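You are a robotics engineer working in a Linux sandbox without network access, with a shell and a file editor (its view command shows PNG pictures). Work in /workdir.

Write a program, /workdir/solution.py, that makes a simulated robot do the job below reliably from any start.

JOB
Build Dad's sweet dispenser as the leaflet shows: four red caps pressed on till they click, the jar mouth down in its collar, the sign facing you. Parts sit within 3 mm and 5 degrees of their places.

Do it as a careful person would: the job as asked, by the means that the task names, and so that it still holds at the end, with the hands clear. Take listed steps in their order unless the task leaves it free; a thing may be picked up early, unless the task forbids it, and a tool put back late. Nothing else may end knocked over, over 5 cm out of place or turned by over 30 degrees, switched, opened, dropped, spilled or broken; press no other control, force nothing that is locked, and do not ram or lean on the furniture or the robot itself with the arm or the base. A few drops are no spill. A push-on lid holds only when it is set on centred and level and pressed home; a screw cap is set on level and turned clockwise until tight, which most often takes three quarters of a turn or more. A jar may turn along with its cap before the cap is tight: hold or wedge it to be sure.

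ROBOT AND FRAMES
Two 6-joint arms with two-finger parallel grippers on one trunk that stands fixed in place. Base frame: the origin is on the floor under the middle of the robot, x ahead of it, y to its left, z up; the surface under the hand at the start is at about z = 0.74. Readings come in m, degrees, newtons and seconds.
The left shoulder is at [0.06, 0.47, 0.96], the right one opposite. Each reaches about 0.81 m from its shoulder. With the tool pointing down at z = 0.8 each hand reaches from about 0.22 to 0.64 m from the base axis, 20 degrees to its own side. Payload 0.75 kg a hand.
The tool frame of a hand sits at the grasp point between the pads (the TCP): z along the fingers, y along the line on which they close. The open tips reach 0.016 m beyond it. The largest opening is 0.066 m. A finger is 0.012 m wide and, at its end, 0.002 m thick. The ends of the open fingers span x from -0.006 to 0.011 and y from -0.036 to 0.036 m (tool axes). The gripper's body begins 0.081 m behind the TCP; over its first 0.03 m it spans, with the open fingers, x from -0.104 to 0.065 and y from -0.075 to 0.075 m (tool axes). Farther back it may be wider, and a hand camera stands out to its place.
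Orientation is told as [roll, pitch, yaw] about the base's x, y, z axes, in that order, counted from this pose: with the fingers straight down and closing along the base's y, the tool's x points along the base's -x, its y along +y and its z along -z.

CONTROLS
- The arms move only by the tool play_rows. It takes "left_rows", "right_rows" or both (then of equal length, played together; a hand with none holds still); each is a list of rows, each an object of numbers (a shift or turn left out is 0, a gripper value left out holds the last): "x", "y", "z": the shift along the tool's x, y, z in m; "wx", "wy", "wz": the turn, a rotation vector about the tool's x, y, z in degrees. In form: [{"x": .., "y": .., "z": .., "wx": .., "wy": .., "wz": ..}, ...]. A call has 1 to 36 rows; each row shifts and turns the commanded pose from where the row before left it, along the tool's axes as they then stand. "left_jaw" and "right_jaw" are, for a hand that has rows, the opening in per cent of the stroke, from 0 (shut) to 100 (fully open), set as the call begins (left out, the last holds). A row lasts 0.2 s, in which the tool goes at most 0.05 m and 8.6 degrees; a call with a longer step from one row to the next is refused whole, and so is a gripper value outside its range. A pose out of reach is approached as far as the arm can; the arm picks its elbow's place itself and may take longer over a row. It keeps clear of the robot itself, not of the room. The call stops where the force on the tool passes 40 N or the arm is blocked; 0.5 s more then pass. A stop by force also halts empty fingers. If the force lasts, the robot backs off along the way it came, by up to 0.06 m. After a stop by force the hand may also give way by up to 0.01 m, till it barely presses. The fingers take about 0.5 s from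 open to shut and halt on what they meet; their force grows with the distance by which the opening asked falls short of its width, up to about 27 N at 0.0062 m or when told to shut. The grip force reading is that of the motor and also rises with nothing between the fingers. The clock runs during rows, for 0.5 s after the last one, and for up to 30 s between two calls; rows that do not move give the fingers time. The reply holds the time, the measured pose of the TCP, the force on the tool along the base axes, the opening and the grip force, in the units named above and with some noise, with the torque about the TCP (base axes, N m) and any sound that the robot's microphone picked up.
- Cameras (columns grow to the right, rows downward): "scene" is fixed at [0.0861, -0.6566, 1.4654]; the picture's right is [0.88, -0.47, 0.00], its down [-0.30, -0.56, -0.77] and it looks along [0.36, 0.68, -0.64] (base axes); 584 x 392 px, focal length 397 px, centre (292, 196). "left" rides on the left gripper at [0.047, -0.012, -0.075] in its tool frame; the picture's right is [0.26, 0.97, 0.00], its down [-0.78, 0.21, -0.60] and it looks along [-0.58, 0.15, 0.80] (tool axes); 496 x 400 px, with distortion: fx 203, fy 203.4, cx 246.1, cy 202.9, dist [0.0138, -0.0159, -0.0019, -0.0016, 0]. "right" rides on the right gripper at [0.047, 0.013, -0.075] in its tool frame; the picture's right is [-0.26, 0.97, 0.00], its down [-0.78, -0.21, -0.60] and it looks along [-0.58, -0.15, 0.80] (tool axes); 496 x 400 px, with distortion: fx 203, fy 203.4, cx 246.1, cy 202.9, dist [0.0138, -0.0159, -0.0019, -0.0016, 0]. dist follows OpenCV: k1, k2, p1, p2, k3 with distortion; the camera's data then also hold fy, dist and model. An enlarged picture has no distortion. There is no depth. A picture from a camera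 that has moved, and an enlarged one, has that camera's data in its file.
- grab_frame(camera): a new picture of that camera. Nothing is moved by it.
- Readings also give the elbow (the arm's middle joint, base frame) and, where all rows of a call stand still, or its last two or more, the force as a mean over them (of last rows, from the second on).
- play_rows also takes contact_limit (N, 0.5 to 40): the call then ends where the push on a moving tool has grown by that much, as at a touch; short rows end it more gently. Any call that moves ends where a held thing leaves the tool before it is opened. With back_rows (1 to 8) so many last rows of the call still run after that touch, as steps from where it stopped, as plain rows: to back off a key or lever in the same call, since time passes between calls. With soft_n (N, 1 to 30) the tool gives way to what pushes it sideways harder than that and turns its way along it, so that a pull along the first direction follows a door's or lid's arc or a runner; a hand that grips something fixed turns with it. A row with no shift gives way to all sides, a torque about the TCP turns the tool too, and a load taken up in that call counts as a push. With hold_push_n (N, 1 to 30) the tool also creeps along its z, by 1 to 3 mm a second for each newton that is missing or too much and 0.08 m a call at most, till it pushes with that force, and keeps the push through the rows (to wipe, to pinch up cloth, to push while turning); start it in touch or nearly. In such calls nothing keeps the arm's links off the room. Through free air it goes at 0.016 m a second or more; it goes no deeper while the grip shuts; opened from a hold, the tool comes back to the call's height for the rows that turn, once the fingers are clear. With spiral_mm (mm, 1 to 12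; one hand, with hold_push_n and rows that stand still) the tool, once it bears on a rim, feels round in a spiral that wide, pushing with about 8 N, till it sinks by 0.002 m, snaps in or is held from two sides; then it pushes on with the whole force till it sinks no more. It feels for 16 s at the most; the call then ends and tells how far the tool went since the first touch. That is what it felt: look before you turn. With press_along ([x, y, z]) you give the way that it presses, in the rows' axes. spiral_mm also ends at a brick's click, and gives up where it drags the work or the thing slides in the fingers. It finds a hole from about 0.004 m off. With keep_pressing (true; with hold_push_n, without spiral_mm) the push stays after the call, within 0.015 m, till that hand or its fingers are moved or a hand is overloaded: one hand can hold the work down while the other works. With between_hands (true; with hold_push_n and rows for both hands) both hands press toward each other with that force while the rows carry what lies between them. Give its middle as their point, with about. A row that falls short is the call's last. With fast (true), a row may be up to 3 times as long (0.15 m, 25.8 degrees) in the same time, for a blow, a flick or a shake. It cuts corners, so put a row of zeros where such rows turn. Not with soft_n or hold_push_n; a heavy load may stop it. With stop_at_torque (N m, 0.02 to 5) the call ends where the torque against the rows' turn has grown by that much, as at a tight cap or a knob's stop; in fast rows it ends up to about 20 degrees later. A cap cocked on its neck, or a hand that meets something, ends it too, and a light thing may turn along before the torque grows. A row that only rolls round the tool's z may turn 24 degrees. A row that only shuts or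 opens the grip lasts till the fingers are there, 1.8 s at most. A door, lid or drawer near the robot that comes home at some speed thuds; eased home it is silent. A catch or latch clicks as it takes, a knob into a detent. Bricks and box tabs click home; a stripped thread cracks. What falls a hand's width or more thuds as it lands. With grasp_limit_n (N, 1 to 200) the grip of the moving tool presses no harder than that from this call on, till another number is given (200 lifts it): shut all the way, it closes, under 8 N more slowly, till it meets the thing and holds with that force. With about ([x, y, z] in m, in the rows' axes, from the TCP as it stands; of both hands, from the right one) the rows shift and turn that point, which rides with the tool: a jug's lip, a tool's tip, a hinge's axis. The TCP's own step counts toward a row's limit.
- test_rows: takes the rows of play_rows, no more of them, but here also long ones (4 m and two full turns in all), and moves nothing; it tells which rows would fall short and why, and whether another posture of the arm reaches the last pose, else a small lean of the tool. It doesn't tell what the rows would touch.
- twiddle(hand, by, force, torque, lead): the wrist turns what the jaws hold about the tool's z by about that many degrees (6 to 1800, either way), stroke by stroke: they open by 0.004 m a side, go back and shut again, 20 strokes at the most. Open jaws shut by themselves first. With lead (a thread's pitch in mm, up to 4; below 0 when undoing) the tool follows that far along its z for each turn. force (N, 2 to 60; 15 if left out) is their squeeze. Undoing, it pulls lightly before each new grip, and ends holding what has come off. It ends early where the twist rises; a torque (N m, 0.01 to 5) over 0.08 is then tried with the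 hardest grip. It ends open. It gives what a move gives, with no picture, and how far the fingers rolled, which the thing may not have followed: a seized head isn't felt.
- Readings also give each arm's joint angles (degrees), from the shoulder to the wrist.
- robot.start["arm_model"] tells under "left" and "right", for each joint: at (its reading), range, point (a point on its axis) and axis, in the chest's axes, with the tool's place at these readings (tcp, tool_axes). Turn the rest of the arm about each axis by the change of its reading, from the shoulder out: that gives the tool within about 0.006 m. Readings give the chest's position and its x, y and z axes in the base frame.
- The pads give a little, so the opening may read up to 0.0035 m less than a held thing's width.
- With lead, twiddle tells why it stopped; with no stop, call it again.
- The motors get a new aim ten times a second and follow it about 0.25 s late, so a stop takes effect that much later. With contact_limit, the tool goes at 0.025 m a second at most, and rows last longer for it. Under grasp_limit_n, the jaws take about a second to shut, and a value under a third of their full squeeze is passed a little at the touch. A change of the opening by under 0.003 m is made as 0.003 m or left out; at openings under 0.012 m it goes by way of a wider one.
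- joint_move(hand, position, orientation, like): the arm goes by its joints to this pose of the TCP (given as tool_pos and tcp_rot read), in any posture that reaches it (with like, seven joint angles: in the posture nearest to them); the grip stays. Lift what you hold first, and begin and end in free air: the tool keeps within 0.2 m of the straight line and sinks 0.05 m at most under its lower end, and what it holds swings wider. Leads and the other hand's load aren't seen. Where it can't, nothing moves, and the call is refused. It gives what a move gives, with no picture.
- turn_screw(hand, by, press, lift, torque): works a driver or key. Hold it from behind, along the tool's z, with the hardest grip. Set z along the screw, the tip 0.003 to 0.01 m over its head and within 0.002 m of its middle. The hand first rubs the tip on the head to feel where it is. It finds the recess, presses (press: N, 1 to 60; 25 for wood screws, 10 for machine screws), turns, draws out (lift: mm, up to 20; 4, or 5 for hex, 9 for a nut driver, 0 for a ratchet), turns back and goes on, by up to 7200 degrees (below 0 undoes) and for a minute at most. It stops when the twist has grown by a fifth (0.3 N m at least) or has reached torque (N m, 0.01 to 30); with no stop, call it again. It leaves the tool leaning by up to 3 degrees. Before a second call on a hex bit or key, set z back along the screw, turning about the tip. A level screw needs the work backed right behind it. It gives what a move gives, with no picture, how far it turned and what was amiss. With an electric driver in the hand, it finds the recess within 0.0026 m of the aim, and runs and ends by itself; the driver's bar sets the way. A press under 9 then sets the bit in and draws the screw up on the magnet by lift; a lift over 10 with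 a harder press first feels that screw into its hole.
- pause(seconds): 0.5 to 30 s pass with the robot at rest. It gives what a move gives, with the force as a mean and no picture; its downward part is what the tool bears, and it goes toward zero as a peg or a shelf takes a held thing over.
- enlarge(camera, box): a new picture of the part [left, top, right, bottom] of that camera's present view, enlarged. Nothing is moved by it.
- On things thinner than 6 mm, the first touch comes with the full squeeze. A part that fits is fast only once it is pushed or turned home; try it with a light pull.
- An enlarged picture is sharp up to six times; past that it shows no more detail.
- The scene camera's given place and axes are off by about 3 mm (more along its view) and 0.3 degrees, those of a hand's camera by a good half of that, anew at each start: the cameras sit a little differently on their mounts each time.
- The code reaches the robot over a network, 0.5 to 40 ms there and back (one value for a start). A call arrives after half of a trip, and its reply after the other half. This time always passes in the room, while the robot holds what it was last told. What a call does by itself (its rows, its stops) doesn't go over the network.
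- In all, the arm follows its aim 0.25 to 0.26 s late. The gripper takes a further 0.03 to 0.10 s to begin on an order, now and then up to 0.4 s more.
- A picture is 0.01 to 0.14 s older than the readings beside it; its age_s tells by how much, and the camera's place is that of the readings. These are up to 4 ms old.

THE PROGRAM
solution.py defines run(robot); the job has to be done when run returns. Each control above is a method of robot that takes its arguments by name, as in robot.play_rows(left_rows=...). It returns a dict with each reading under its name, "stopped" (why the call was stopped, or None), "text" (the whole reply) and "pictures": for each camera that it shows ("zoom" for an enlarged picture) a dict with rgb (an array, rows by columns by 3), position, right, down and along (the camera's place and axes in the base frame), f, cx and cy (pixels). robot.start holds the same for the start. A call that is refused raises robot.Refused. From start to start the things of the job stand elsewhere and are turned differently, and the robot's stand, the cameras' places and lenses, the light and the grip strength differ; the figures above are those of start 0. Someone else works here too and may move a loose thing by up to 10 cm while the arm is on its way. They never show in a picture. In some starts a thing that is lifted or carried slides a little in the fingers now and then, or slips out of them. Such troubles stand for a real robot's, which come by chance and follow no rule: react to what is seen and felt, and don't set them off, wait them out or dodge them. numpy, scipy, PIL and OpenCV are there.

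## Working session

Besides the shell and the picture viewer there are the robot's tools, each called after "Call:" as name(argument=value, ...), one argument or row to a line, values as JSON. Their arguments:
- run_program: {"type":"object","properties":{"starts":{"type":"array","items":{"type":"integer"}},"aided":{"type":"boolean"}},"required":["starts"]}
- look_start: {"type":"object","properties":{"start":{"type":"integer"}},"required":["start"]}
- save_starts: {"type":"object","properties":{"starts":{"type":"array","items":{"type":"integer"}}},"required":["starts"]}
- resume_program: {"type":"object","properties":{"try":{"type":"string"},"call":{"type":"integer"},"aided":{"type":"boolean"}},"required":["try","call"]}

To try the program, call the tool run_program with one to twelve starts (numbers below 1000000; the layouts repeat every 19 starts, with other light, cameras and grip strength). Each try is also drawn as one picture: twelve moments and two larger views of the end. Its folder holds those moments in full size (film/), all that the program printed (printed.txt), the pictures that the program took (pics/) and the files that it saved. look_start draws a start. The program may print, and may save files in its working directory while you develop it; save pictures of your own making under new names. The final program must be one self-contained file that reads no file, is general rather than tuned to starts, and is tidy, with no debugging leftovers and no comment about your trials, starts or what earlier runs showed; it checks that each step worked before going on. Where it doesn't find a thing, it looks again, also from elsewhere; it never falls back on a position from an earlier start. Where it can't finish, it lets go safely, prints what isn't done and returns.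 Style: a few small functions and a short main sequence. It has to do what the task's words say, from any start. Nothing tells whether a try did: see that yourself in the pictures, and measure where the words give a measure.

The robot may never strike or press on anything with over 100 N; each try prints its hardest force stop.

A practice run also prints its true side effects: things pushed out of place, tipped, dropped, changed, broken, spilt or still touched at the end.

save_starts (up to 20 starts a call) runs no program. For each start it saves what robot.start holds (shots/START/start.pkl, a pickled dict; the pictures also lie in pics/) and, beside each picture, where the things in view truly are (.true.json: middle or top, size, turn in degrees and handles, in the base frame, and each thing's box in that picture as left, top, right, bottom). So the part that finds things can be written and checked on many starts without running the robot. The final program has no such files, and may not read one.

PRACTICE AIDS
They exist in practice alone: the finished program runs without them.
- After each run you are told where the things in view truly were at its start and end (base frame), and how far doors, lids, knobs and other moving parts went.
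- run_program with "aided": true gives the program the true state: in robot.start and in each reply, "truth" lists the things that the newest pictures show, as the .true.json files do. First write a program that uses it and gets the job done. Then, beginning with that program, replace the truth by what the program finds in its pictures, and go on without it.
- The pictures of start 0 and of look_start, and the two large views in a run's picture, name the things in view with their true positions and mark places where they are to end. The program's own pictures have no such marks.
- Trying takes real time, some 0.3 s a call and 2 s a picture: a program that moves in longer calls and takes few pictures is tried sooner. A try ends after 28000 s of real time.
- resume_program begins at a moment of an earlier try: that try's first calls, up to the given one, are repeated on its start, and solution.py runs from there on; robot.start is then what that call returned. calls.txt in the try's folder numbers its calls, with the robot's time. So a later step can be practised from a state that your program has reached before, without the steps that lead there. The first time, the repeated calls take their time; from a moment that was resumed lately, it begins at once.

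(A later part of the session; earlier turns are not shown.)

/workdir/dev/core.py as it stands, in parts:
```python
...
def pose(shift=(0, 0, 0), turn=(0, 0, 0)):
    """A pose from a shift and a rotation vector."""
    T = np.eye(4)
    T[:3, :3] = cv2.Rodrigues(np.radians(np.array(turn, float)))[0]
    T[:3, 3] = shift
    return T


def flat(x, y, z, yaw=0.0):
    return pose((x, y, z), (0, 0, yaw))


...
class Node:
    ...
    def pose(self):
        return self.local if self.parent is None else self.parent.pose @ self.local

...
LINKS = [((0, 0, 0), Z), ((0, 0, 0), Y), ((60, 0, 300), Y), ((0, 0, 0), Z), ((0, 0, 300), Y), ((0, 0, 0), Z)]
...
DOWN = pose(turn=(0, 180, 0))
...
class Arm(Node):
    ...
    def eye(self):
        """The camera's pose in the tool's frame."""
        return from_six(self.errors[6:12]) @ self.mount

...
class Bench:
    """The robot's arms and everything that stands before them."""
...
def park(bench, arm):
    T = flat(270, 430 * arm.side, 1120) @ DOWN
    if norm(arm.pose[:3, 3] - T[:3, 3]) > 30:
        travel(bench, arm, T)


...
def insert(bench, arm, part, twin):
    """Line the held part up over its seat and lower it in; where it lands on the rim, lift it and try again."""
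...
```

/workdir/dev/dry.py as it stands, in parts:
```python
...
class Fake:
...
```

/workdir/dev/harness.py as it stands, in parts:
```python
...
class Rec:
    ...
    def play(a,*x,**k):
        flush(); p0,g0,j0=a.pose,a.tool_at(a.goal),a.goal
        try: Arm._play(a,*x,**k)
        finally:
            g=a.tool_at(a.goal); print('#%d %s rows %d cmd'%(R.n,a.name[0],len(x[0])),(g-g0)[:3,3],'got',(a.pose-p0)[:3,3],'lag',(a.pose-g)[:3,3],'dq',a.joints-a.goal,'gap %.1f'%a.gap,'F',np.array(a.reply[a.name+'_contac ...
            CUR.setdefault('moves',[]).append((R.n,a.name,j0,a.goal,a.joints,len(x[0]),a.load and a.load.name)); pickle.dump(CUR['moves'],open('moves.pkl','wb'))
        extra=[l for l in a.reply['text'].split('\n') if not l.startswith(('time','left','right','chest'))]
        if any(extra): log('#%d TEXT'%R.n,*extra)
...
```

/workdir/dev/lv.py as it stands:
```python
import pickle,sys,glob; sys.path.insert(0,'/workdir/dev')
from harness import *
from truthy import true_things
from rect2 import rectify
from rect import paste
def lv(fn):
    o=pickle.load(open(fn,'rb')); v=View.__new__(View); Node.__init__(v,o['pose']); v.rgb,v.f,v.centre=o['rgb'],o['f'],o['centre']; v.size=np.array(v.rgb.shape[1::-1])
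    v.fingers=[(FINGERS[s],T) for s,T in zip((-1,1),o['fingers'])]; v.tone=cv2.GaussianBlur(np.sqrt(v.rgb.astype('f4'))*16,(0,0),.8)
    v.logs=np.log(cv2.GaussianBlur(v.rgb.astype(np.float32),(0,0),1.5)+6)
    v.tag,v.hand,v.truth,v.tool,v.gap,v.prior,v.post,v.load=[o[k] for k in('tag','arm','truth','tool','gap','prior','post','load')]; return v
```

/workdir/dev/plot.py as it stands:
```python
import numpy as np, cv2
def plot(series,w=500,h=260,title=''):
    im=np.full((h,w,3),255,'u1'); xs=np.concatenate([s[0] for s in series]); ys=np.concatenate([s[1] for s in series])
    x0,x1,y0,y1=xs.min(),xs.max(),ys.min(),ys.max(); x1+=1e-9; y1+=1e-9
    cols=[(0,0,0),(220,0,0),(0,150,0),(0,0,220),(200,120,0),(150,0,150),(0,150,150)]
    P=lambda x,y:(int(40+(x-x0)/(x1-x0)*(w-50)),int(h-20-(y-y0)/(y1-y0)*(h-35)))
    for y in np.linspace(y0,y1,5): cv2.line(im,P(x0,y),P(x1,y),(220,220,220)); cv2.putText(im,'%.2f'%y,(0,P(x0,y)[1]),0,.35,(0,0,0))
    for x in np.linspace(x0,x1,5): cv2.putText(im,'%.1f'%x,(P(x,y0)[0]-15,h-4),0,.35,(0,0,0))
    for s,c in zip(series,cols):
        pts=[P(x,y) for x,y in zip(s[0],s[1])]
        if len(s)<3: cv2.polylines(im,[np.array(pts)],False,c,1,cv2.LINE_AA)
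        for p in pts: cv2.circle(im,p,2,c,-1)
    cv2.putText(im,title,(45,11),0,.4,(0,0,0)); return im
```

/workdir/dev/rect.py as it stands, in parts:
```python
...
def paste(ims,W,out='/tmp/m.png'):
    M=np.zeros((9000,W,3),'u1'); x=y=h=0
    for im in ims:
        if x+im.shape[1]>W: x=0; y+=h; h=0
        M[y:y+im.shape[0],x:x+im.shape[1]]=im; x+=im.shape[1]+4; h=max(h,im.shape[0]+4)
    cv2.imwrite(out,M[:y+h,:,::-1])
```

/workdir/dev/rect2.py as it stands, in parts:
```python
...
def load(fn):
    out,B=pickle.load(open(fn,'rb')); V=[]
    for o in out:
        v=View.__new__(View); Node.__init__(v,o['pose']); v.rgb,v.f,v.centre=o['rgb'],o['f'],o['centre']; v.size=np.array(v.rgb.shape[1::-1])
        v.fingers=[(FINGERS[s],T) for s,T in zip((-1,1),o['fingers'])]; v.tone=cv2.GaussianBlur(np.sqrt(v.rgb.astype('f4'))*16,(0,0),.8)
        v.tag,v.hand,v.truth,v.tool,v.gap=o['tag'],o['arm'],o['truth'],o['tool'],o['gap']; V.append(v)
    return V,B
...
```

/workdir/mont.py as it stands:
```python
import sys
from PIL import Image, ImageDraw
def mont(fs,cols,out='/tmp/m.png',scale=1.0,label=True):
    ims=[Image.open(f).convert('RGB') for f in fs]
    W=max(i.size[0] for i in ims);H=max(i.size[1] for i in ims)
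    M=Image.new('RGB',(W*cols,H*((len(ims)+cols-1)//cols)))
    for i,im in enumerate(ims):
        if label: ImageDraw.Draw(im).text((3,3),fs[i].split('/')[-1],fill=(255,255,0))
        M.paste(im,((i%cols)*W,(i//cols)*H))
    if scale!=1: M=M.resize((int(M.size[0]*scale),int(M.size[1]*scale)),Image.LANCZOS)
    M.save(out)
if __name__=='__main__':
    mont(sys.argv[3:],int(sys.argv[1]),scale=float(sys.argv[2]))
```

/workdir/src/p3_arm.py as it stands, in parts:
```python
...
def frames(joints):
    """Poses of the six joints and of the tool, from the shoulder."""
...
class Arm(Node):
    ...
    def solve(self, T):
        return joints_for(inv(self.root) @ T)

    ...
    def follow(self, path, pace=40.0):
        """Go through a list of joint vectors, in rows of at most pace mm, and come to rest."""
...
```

```bash
cd /workdir
cat > solution.py <<'E'
import sys; sys.path.insert(0,'/workdir/dev')
from harness import *
def run(robot):
    R=Rec(robot); b=Bench(R); rng=np.random.default_rng(0); out=[]
    for a,T in zip(b.arms,(flat(420,60,960,-50)@pose(turn=Y*-12)@DOWN,flat(400,-250,960,20)@DOWN)):
        a.follow([a.solve(T)]); q0=a.solve(T); q=q0.copy()
        def go(qs,tag):
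            a.play([a.shoulder@frames(x)[-1] for x in qs]); out.append((a.name,tag,np.array(qs),a.told_joints,a.reply[a.name+'_joint angles'],a.reply[a.name+'_contact_force']))
        for tag,sd,n in(('big',.6,50),('small',.15,40)):
            for k in range(n):
                q=q+rng.normal(0,sd,6)*[1,1,1,1.5,1.5,1.5]-.05*(q-q0); go([q]*3,tag)
        for k in range(6): go([q]*5,'still')
        for s in(1,-1):
            for k in range(16): q=q+s*.12*np.array([1,1,-1,1,1,1]); go([q]*3,'ramp')
        park(b,a)
    pickle.dump(out,open('id.pkl','wb'))
E
python3 - <<'E'
import sys; sys.path.insert(0,'/workdir/dev'); sys.path.insert(0,'/workdir')
import os; os.chdir('/tmp/dry')
from dry import *
import solution; F=Fake(1); solution.run(F); print('ok')
E
```

```text
ok
```

Call:
run_program(
  starts=[1],
  aided=true,
)

```text
start 1: the program ran to its end; ended at 300 s after 260 calls; force stops 0; side effects: none; picture: runs/022_start1/film.png
truly, at the start (base frame, m): oak dispenser base middle [0.553, 0.0, 0.759], turned -90.0 degrees; sweet chute middle [0.545, 0.225, 0.765], turned -90.0 degrees; grooved side board middle [0.545, 0.34, 0.816], turned -90.0 degrees; grooved side board middle [0.545, 0.41, 0.816], turned -90.0 degrees; dosing drum middle [0.399, 0.257, 0.773], turned -90.0 degrees; dispenser panel middle [0.58, -0.27, 0.78], turned -90.0 degrees; acrylic pane middle [0.58, -0.362, 0.78], turned -90.0 degrees; collared top plate middle [0.402, -0.218, 0.759], turned 30.0 degrees; upturned glass jar middle [0.419, -0.362, 0.793], turned -16.0 degrees; sweet dish middle [0.383, 0.409, 0.755], turned -122.0 degrees; chalkboard sign middle [0.58, -0.178, 0.773], turned -90.0 degrees; dowel cap middle [0.51, -0.162, 0.754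], turned -90.0 degrees; dowel cap middle [0.483, -0.322, 0.754], turned -179.0 degrees; dowel cap middle [0.51, -0.222, 0.754], turned -90.0 degrees; dowel cap middle [0.51, -0.282, 0.754], turned -90.0 degrees; fittings tray middle [0.475, -0.27, 0.751], turned -90.0 degrees
truly, at the end (base frame, m): oak dispenser base middle [0.553, 0.0, 0.759], turned -90.0 degrees; sweet chute middle [0.545, 0.225, 0.765], turned -90.0 degrees; grooved side board middle [0.545, 0.34, 0.816], turned -90.0 degrees; grooved side board middle [0.545, 0.41, 0.816], turned -90.0 degrees; dosing drum middle [0.399, 0.257, 0.773], turned -90.0 degrees; dispenser panel middle [0.58, -0.27, 0.78], turned -90.0 degrees; acrylic pane middle [0.58, -0.362, 0.78], turned -90.0 degrees; collared top plate middle [0.402, -0.218, 0.759], turned 30.0 degrees; upturned glass jar middle [0.419, -0.362, 0.793], turned -16.0 degrees; sweet dish middle [0.383, 0.409, 0.755], turned -122.0 degrees; chalkboard sign middle [0.58, -0.178, 0.773], turned -90.0 degrees; dowel cap middle [0.51, -0.162, 0.754], turned -90.0 degrees; dowel cap middle [0.483, -0.322, 0.754], turned -179.0 degrees; dowel cap middle [0.51, -0.222, 0.754], turned -90.0 degrees; dowel cap middle [0.51, -0.282, 0.754], turned -90.0 degrees
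```

```bash
cd /workdir/dev && cat > /tmp/t.py <<'E'
import sys; sys.path.insert(0,'/workdir/dev')
from lv import *
from plot import plot
D=pickle.load(open('/workdir/runs/022_start1/id.pkl','rb')); ims=[]
for j in range(6):
  for h in('left','right'):
    d=[x for x in D if x[0]==h]; A=np.array([x[2][-1] for x in d]); Q=np.array([x[3] for x in d]); n=np.arange(len(d))
    dq=np.r_[0,np.diff(Q[:,j])]; L=A[:,j]-Q[:,j]
    ims.append(plot([(n,L),(n[dq>.06],L[dq>.06],0),(n[dq<-.06],L[dq<-.06],0)],700,230,f'{h} j{j} aim-q (red moved +, green moved -)'))
paste(ims,1410)
E
python3 /tmp/t.py
```

```text
(no output)
```

View /tmp/m.png

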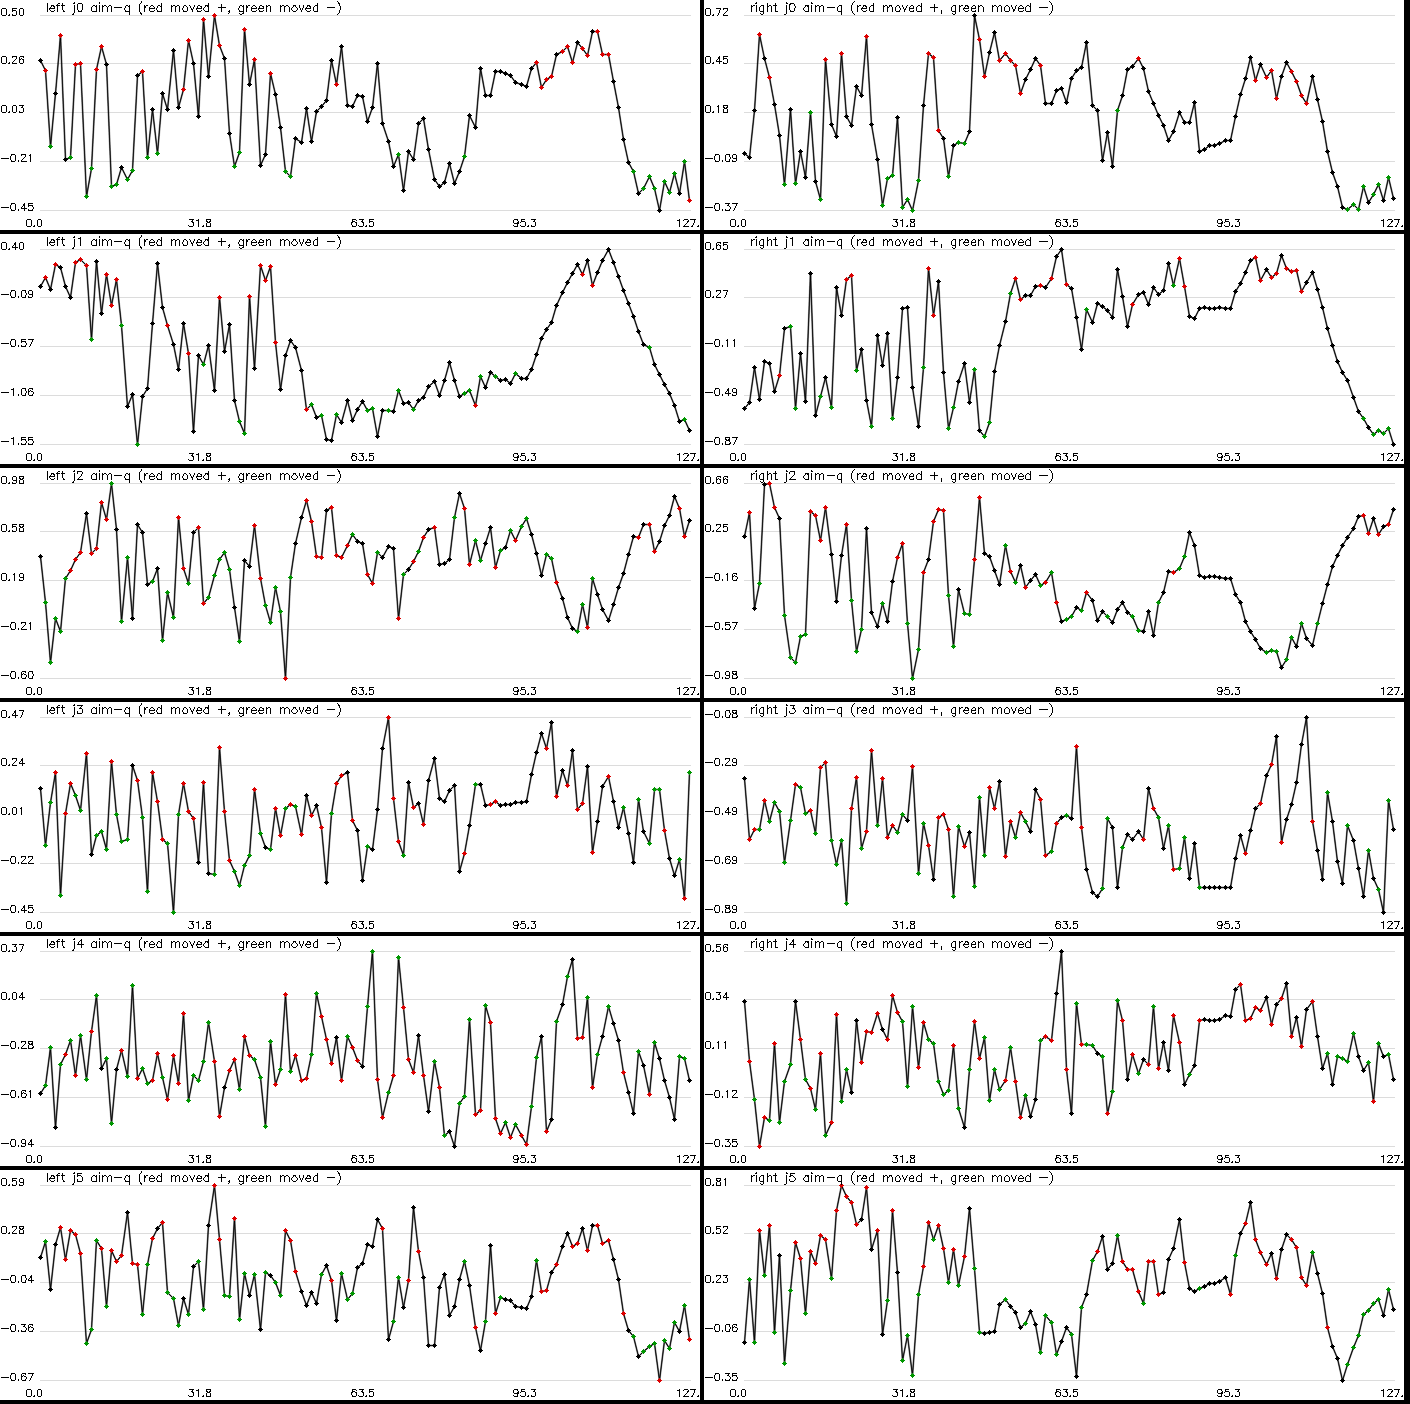

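```bash
cd /workdir/dev && cat > ikfit.py <<'E'
import sys; sys.path.insert(0,'/workdir/dev')
from harness import *
np.set_printoptions(precision=3)
D=pickle.load(open('/workdir/runs/022_start1/id.pkl','rb'))
def jac(q):
    F=frames(q); p=F[-1][:3,3]; ax=[F[j][:3,:3]@LINKS[j][1] for j in range(6)]
    return np.array([np.r_[np.cross(a,p-F[j][:3,3])/1000,a] for j,a in enumerate(ax)]).T
S=[]
for h in('left','right'):
    d=[x for x in D if x[0]==h]; A=np.array([x[2][-1] for x in d]); Q=np.array([x[3] for x in d]); S.append((A,Q,jac(A.mean(0))))
if __name__=='__main__':
  for A,Q,J in S:
    print(A.mean(0)); L=A-Q; dA=np.diff(A,axis=0); dL=np.diff(L,axis=0)
    for name,sl in(('big',slice(0,49)),):
        for j in(3,4,5):
            Xm=np.c_[dA[sl],np.ones(49)]; c=np.linalg.lstsq(Xm,L[1:][sl,j],rcond=None)[0]; print(j,c,'res %.3f of %.3f'%((L[1:][sl,j]-Xm@c).std(),L[1:][sl,j].std()))
            Xm=np.c_[dA[sl],L[1:][sl,:3],L[:-1][sl,j],np.ones(49)]; c=np.linalg.lstsq(Xm,L[1:][sl,j],rcond=None)[0]; print('  ',c,'res %.3f'%((L[1:][sl,j]-Xm@c).std()))
    np.set_printoptions(precision=2); print(np.diff(Q,axis=0)[88:112]); np.set_printoptions(precision=3)
E
python3 ikfit.py
```

```text
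[-48.238  33.172  63.779  -1.703  69.679   2.649]
3 [-0.015  0.075  0.055  0.116  0.002  0.054 -0.029] res 0.124 of 0.182
   [ 0.033  0.069  0.044  0.122  0.001  0.048 -0.161  0.011  0.016 -0.093 -0.023] res 0.120
4 [-0.029 -0.013  0.037 -0.077  0.06   0.014 -0.39 ] res 0.180 of 0.206
   [-0.04   0.033  0.162 -0.058  0.043  0.019  0.044 -0.044 -0.271 -0.119 -0.389] res 0.166
5 [ 0.007 -0.009 -0.041 -0.015 -0.012  0.211  0.046] res 0.155 of 0.231
   [-0.027  0.002  0.024 -0.016 -0.012  0.209  0.148 -0.023 -0.106  0.206  0.048] res 0.143
[[-0.   -0.07  0.11  0.1   0.46  0.06]
 [ 0.    0.04 -0.14  0.02  0.1  -0.1 ]
 [ 0.01 -0.   -0.02 -0.   -0.08  0.01]
 [ 0.01  0.04 -0.14 -0.    0.1   0.01]
 [ 0.03 -0.1   0.08 -0.01 -0.09  0.04]
 [ 0.01  0.04 -0.11 -0.    0.07  0.01]
 [ 0.01  0.01 -0.07 -0.    0.06  0.01]
 [ 0.04  0.02  0.01 -0.01 -0.13  0.04]
 [ 0.09 -0.03  0.04  0.02 -0.21 -0.11]
 [ 0.24 -0.03  0.06  0.03 -0.02  0.32]
 [ 0.08  0.03 -0.29  0.19  0.76  0.11]
 [ 0.1   0.05 -0.09 -0.    0.04  0.  ]
 [ 0.02 -0.05  0.08  0.47 -0.54  0.07]
 [ 0.1  -0.01  0.01 -0.    0.01  0.  ]
 [ 0.1   0.02  0.04  0.19 -0.07  0.03]
 [ 0.2   0.03 -0.04 -0.04  0.    0.21]
 [ 0.02  0.03 -0.09  0.39  0.65  0.1 ]
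 [ 0.15  0.22 -0.34  0.1   0.12  0.02]
 [ 0.15 -0.02  0.07 -0.06 -0.15  0.26]
 [ 0.01  0.37 -0.52  0.53  0.73 -0.04]
 [ 0.12 -0.01  0.01 -0.03 -0.1   0.12]
 [ 0.23 -0.    0.   -0.05 -0.    0.24]
 [ 0.12  0.   -0.03  0.08 -0.08  0.09]
 [ 0.01  0.02 -0.01 -0.   -0.01  0.01]]
[31.408 10.963 95.52  -2.12  74.401 13.336]
3 [-0.011 -0.019  0.002  0.076 -0.005 -0.02  -0.525] res 0.118 of 0.139
   [ 0.038  0.031 -0.026  0.087 -0.009 -0.018 -0.128 -0.093  0.084  0.002 -0.517] res 0.113
4 [-0.051  0.008  0.027  0.048  0.084 -0.011  0.029] res 0.160 of 0.185
   [-0.031 -0.047  0.14   0.035  0.085 -0.004 -0.009  0.081 -0.248  0.207  0.011] res 0.128
5 [ 0.111 -0.011  0.021  0.026  0.048  0.231  0.315] res 0.200 of 0.295
   [ 0.162 -0.051  0.02   0.003  0.037  0.233 -0.049  0.09  -0.113  0.413  0.201] res 0.155
[[ 0.01  0.    0.   -0.18  0.13 -0.35]
 [-0.01 -0.01  0.01 -0.   -0.   -0.01]
 [-0.02  0.01 -0.01  0.    0.   -0.02]
 [ 0.    0.    0.    0.    0.    0.  ]
 [-0.01 -0.01  0.01 -0.   -0.   -0.01]
 [-0.02  0.01  0.   -0.   -0.02 -0.02]
 [ 0.    0.   -0.   -0.    0.    0.1 ]
 [-0.01 -0.01  0.02  0.   -0.01 -0.11]
 [-0.    0.05 -0.05  0.02  0.1  -0.01]
 [ 0.03  0.04  0.05  0.2   0.29  0.06]
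 [ 0.    0.03 -0.04  0.02  0.11 -0.01]
 [ 0.25  0.09 -0.05  0.03  0.07  0.34]
 [ 0.03  0.3  -0.04  0.1   0.14  0.19]
 [ 0.19  0.03 -0.09  0.    0.06  0.19]
 [ 0.08  0.18 -0.13  0.08  0.25  0.05]
 [ 0.27  0.09 -0.11  0.01  0.03  0.27]
 [ 0.   -0.03  0.01  0.56  0.09 -0.05]
 [ 0.04  0.23 -0.18  0.03  0.05  0.03]
 [ 0.17  0.14 -0.31  0.06  0.37  0.15]
 [ 0.18  0.12 -0.04  0.03  0.03  0.17]
 [ 0.19  0.28 -0.31 -0.04  0.26  0.3 ]
 [ 0.17  0.05  0.01  0.01 -0.05  0.17]
 [-0.03  0.04 -0.06  0.56  0.09 -0.08]
 [ 0.    0.01 -0.06  0.    0.05  0.  ]]
```

```bash
cd /workdir/dev && cat > ikfit2.py <<'E'
from ikfit import *
from scipy.optimize import differential_evolution
def sim(p,A,J,rebase,rows=3,sub=2):
    tp,tr,lam,w,g=p[:5]; W=np.r_[1,1,1,w,w,w][:,None]; Jw=J*W; K=g*Jw.T@np.linalg.inv(Jw@Jw.T+lam**2*np.eye(6))@Jw
    a=np.radians(A); q=a[0].copy(); out=[q.copy()]; off=np.zeros(6); tp2,tr2=(tp/1e3)**2,np.radians(tr)**2
    for k in range(1,len(a)):
        if rebase: off=q-a[k-1]
        for s in range(sub):
            t=a[k-1]+(a[k]-a[k-1])*(s+1)/sub+off
            for it in range(12):
                d=t-q; e=J@d
                if e[:3]@e[:3]<tp2 and e[3:]@e[3:]<tr2: break
                q=q+K@d
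        out.append(q.copy())
    return np.degrees(out)
def cost(p,rebase,sub,show=False):
    tot=[]
    for A,Q,J in S:
        U=sim(p,A,J,rebase,sub=sub); r=np.diff(U-Q,axis=0)[:,3:5]; tot.append(r)
    r=np.vstack(tot)
    if show: return r.std(0),np.median(np.abs(r),0)
    return np.log(1+(r/.07)**2).mean()
if __name__=='__main__':
    print('none',cost([0,0,1e-4,1,1],0,1),cost([0,0,1e-4,1,1],0,1,True))
    for rebase,sub in((0,2),(0,1),(1,2)):
        r=differential_evolution(cost,[(.2,4),(.1,1),(.005,.4),(.1,1.2),(.3,1)],args=(rebase,sub),maxiter=40,popsize=12,seed=1,workers=2,updating='deferred',polish=False)
        print(rebase,sub,r.x,r.fun,cost(r.x,rebase,sub,True),flush=True)
E
time python3 ikfit2.py
```

```text
none 1.6634383484672521 (array([0.195, 0.256]), array([0.118, 0.15 ]))
0 2 [2.378 0.225 0.036 0.917 0.486] 1.4750595983499677 (array([0.165, 0.243]), array([0.095, 0.136]))
0 1 [3.35  0.257 0.011 0.908 0.367] 1.4619717549662543 (array([0.159, 0.246]), array([0.089, 0.143]))
1 2 [2.472 0.385 0.013 1.037 0.601] 1.4617499397632152 (array([0.194, 0.26 ]), array([0.076, 0.132]))
real	0m4.945s
user	0m9.010s
sys	0m0.082s
```

```bash
cd /workdir && cat > solution.py <<'E'
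import sys; sys.path.insert(0,'/workdir/dev')
from harness import *
def run(robot):
    R=Rec(robot); b=Bench(R); rng=np.random.default_rng(0); out=[]; e5=np.eye(6)[5]
    for a,T in zip(b.arms,(flat(420,60,960,-50)@pose(turn=Y*-12)@DOWN,flat(400,-250,960,20)@DOWN)):
        a.follow([a.solve(T)]); q0=a.solve(T); q=q0.copy()
        def go(qs,tag):
            a.play([a.shoulder@frames(x)[-1] for x in qs]); out.append((a.name,tag,np.array(qs),a.told_joints,a.reply[a.name+'_joint angles'],a.reply[a.name+'_contact_force']))
        for d in(.6,2.):
            z=lambda q:[q+d*e5,q-d*e5,q+d*e5,q-d*e5,q+.5*d*e5,q,q]
            for tag,sd,n in(('big',.6,25),('small',.15,12)):
                for k in range(n):
                    q=q+rng.normal(0,sd,6)*[1,1,1,1.5,1.5,1.5]-.05*(q-q0); go(z(q),tag)
            for s in(1,-1):
                for k in range(14): q=q+s*.15*np.array([1,1,-1,1,1,1]); go(z(q),'ramp')
        park(b,a)
    pickle.dump(out,open('id.pkl','wb'))
E
sed -i 's/022_start1/023_start1/' /tmp/t.py
```

```text
(no output)
```

Call:
run_program(
  starts=[1],
  aided=true,
)

```text
start 1: the program ran to its end; ended at 508 s after 264 calls; force stops 0; side effects: none; picture: runs/023_start1/film.png
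truly, at the start (base frame, m): oak dispenser base middle [0.553, 0.0, 0.759], turned -90.0 degrees; sweet chute middle [0.545, 0.225, 0.765], turned -90.0 degrees; grooved side board middle [0.545, 0.34, 0.816], turned -90.0 degrees; grooved side board middle [0.545, 0.41, 0.816], turned -90.0 degrees; dosing drum middle [0.399, 0.257, 0.773], turned -90.0 degrees; dispenser panel middle [0.58, -0.27, 0.78], turned -90.0 degrees; acrylic pane middle [0.58, -0.362, 0.78], turned -90.0 degrees; collared top plate middle [0.402, -0.218, 0.759], turned 30.0 degrees; upturned glass jar middle [0.419, -0.362, 0.793], turned -16.0 degrees; sweet dish middle [0.383, 0.409, 0.755], turned -122.0 degrees; chalkboard sign middle [0.58, -0.178, 0.773], turned -90.0 degrees; dowel cap middle [0.51, -0.162, 0.754], turned -90.0 degrees; dowel cap middle [0.483, -0.322, 0.754], turned -179.0 degrees; dowel cap middle [0.51, -0.222, 0.754], turned -90.0 degrees; dowel cap middle [0.51, -0.282, 0.754], turned -90.0 degrees; fittings tray middle [0.475, -0.27, 0.751], turned -90.0 degrees
truly, at the end (base frame, m): oak dispenser base middle [0.553, 0.0, 0.759], turned -90.0 degrees; sweet chute middle [0.545, 0.225, 0.765], turned -90.0 degrees; grooved side board middle [0.545, 0.34, 0.816], turned -90.0 degrees; grooved side board middle [0.545, 0.41, 0.816], turned -90.0 degrees; dosing drum middle [0.399, 0.257, 0.773], turned -90.0 degrees; dispenser panel middle [0.58, -0.27, 0.78], turned -90.0 degrees; acrylic pane middle [0.58, -0.362, 0.78], turned -90.0 degrees; collared top plate middle [0.402, -0.218, 0.759], turned 30.0 degrees; upturned glass jar middle [0.419, -0.362, 0.793], turned -16.0 degrees; sweet dish middle [0.383, 0.409, 0.755], turned -122.0 degrees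; chalkboard sign middle [0.58, -0.178, 0.773], turned -90.0 degrees; dowel cap middle [0.51, -0.162, 0.754], turned -90.0 degrees; dowel cap middle [0.483, -0.322, 0.754], turned -179.0 degrees; dowel cap middle [0.51, -0.222, 0.754], turned -90.0 degrees; dowel cap middle [0.51, -0.282, 0.754], turned -90.0 degrees; woodwork tray middle [0.475, 0.31, 0.759], turned -90.0 degrees
```

```bash
cd /workdir/dev && python3 /tmp/t.py
```

```text
(no output)
```

View /tmp/m.png

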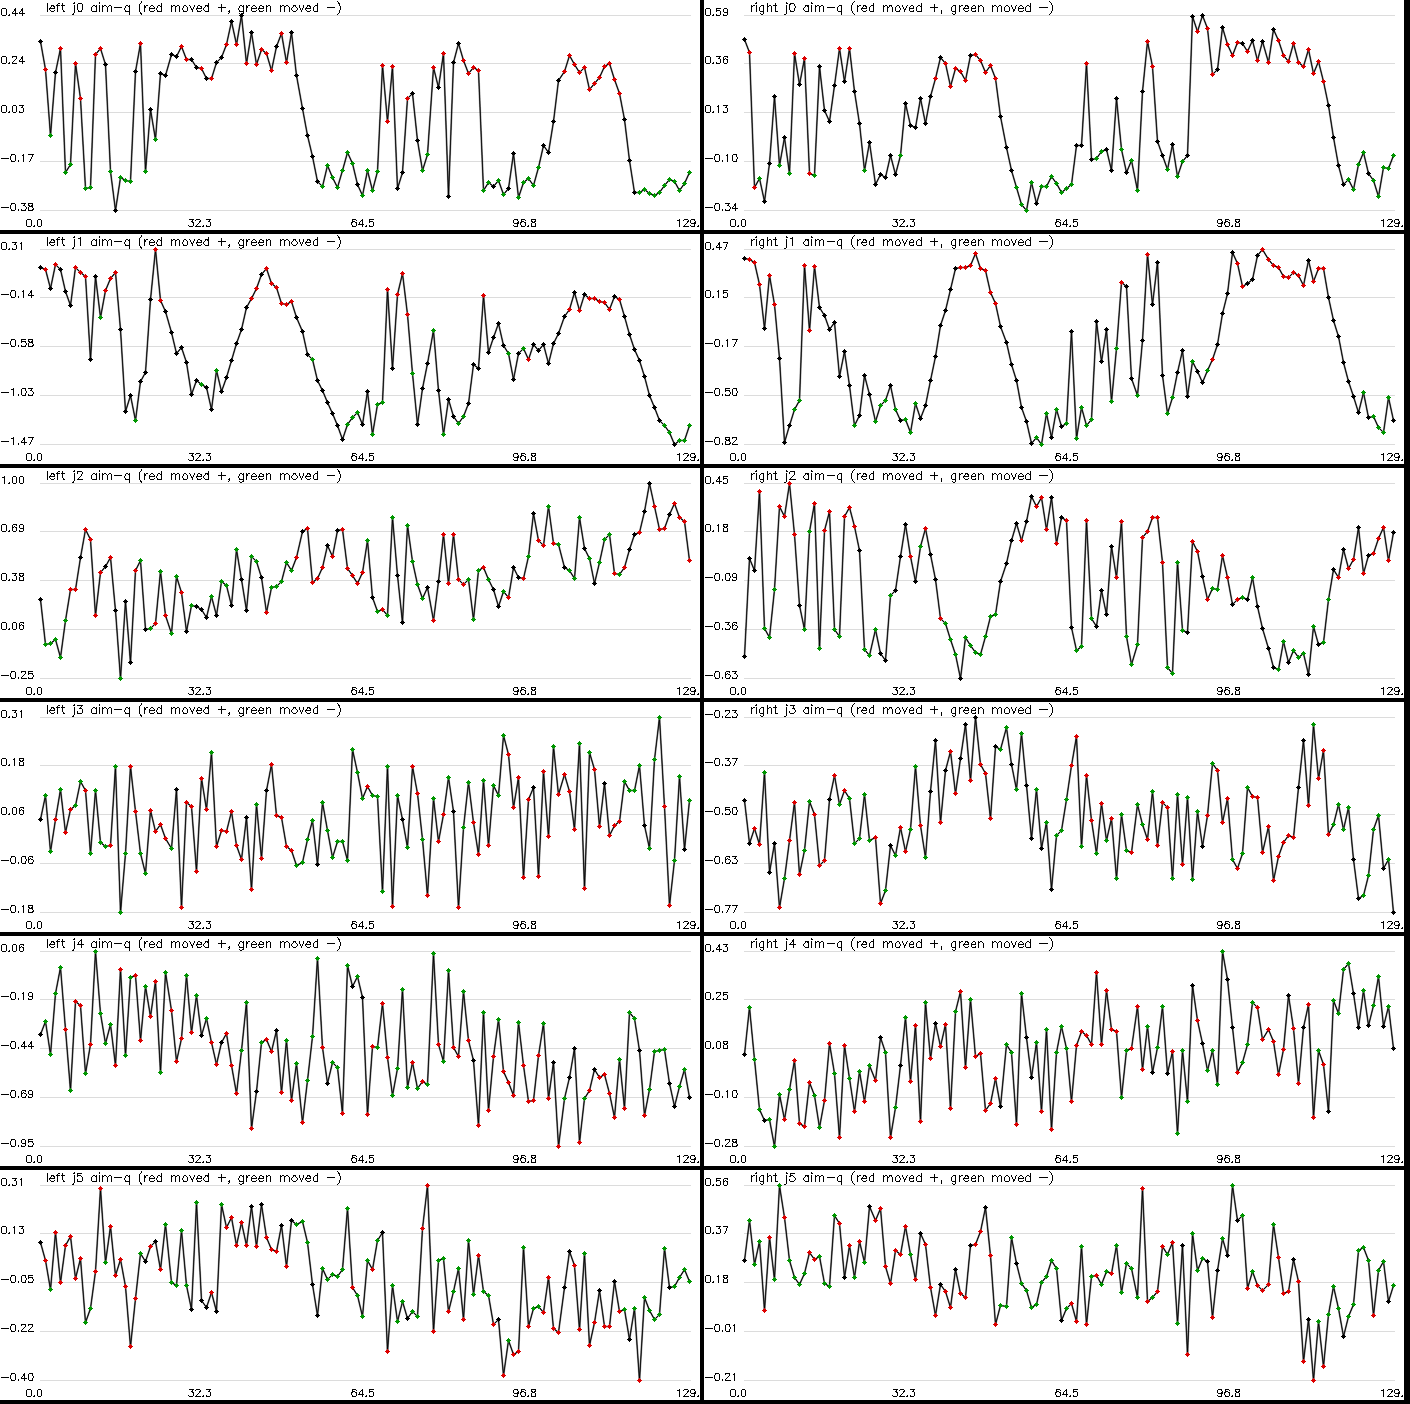

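```bash
cd /workdir/dev && cat > /tmp/t2.py <<'E'
import sys; sys.path.insert(0,'/workdir/dev')
from harness import *
np.set_printoptions(precision=2)
for run in('022','023'):
  D=pickle.load(open(f'/workdir/runs/{run}_start1/id.pkl','rb'))
  for h in('left','right'):
    d=[x for x in D if x[0]==h]; A=np.array([x[2][-1] for x in d]); Q=np.array([x[3] for x in d]); Rj=np.array([x[4] for x in d]); Rj=Rj[:,[0,1,3,4,5,6]] if Rj.shape[1]==7 else Rj
    sg=np.sign([np.corrcoef(Q[:,j],Rj[:,j])[0,1] for j in range(6)]); Rj=Rj*sg; Rj+=(Q-Rj).mean(0)
    print(run,h,'pose-vs-joint reading sd',(Q-Rj).std(0),'wrist lag sd',np.diff(A-Rj,axis=0).std(0)[3:]/2**.5)
    L=A-Rj; L-=L.mean(0)
    for j in(3,4):
        Xm=np.c_[np.diff(A,axis=0),L[:-1],L[1:,:3],np.ones(len(L)-1)]; c=np.linalg.lstsq(Xm,L[1:,j],rcond=None)[0]; print('  j',j,c[:6],c[6:12],c[12:15],'res %.3f of %.3f'%((L[1:,j]-Xm@c).std(),L[1:,j].std()))
    if h=='right' and run=='023': print(np.c_[A[102:122,4],Rj[102:122,4],A[102:122,3],Rj[102:122,3]].T)
E
python3 /tmp/t2.py
```

```text
022 left pose-vs-joint reading sd [0.04 0.04 0.07 0.05 0.06 0.05] wrist lag sd [0.15 0.21 0.16]
  j 3 [ 0.09 -0.13  0.06  0.12  0.02  0.06] [ 0.21 -0.21  0.07  0.25 -0.03  0.12] [-0.23  0.24 -0.05] res 0.142 of 0.183
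  j 4 [ 0.06 -0.12  0.33 -0.04  0.1  -0.02] [ 0.27 -0.13  0.35 -0.01  0.34  0.04] [-0.24  0.1  -0.76] res 0.197 of 0.268
022 right pose-vs-joint reading sd [0.03 0.04 0.05 0.04 0.05 0.05] wrist lag sd [0.13 0.13 0.17]
  j 3 [ 0.05  0.09  0.03  0.11 -0.01 -0.03] [ 0.09  0.08 -0.01  0.36 -0.07  0.06] [-0.03 -0.13 -0.08] res 0.126 of 0.159
  j 4 [ 0.13 -0.11  0.22  0.05  0.1  -0.02] [ 0.09 -0.09  0.2  -0.02  0.29 -0.05] [-0.26  0.18 -0.4 ] res 0.117 of 0.169
023 left pose-vs-joint reading sd [0.04 0.04 0.06 0.04 0.06 0.05] wrist lag sd [0.1  0.2  0.11]
  j 3 [ 0.02  0.04 -0.    0.02 -0.01  0.03] [-0.01 -0.01  0.06 -0.07  0.05 -0.1 ] [-0.07  0.   -0.05] res 0.094 of 0.099
  j 4 [ 0.04 -0.03  0.23 -0.02 -0.04 -0.02] [-0.09 -0.07  0.23  0.11  0.12  0.1 ] [-0.04  0.07 -0.81] res 0.155 of 0.227
023 right pose-vs-joint reading sd [0.04 0.04 0.05 0.04 0.05 0.05] wrist lag sd [0.09 0.14 0.11]
  j 3 [0.04 0.07 0.04 0.04 0.02 0.02] [ 0.16  0.1   0.06  0.41  0.   -0.05] [-0.14 -0.11 -0.08] res 0.101 of 0.123
  j 4 [ 0.02 -0.01  0.16  0.05  0.03  0.01] [-0.   -0.06  0.1  -0.    0.21 -0.27] [-0.01  0.04 -0.24] res 0.145 of 0.163
[[74.   74.15 74.3  74.45 74.6  74.75 74.9  75.05 75.2  75.35 75.5  75.65 75.8  75.95 75.8  75.65 75.5  75.35 75.2  75.05]
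 [73.73 74.03 74.13 74.33 74.63 74.63 74.63 74.93 75.23 75.13 75.23 75.73 75.73 76.03 75.93 75.43 75.33 75.03 74.83 74.83]
 [-0.86 -0.71 -0.56 -0.41 -0.26 -0.11  0.04  0.19  0.34  0.49  0.64  0.79  0.94  1.09  0.94  0.79  0.64  0.49  0.34  0.19]
 [-0.41 -0.11 -0.01  0.29  0.39  0.49  0.59  0.69  0.79  0.79  1.09  1.09  1.29  1.39  1.49  1.29  1.09  1.09  0.89  0.89]]
```

```bash
cd /workdir/runs/021_start1/v && python3 /workdir/mont.py 1 1 145.jpg 182.jpg 218.jpg 276.jpg
```

```text
(no output)
```

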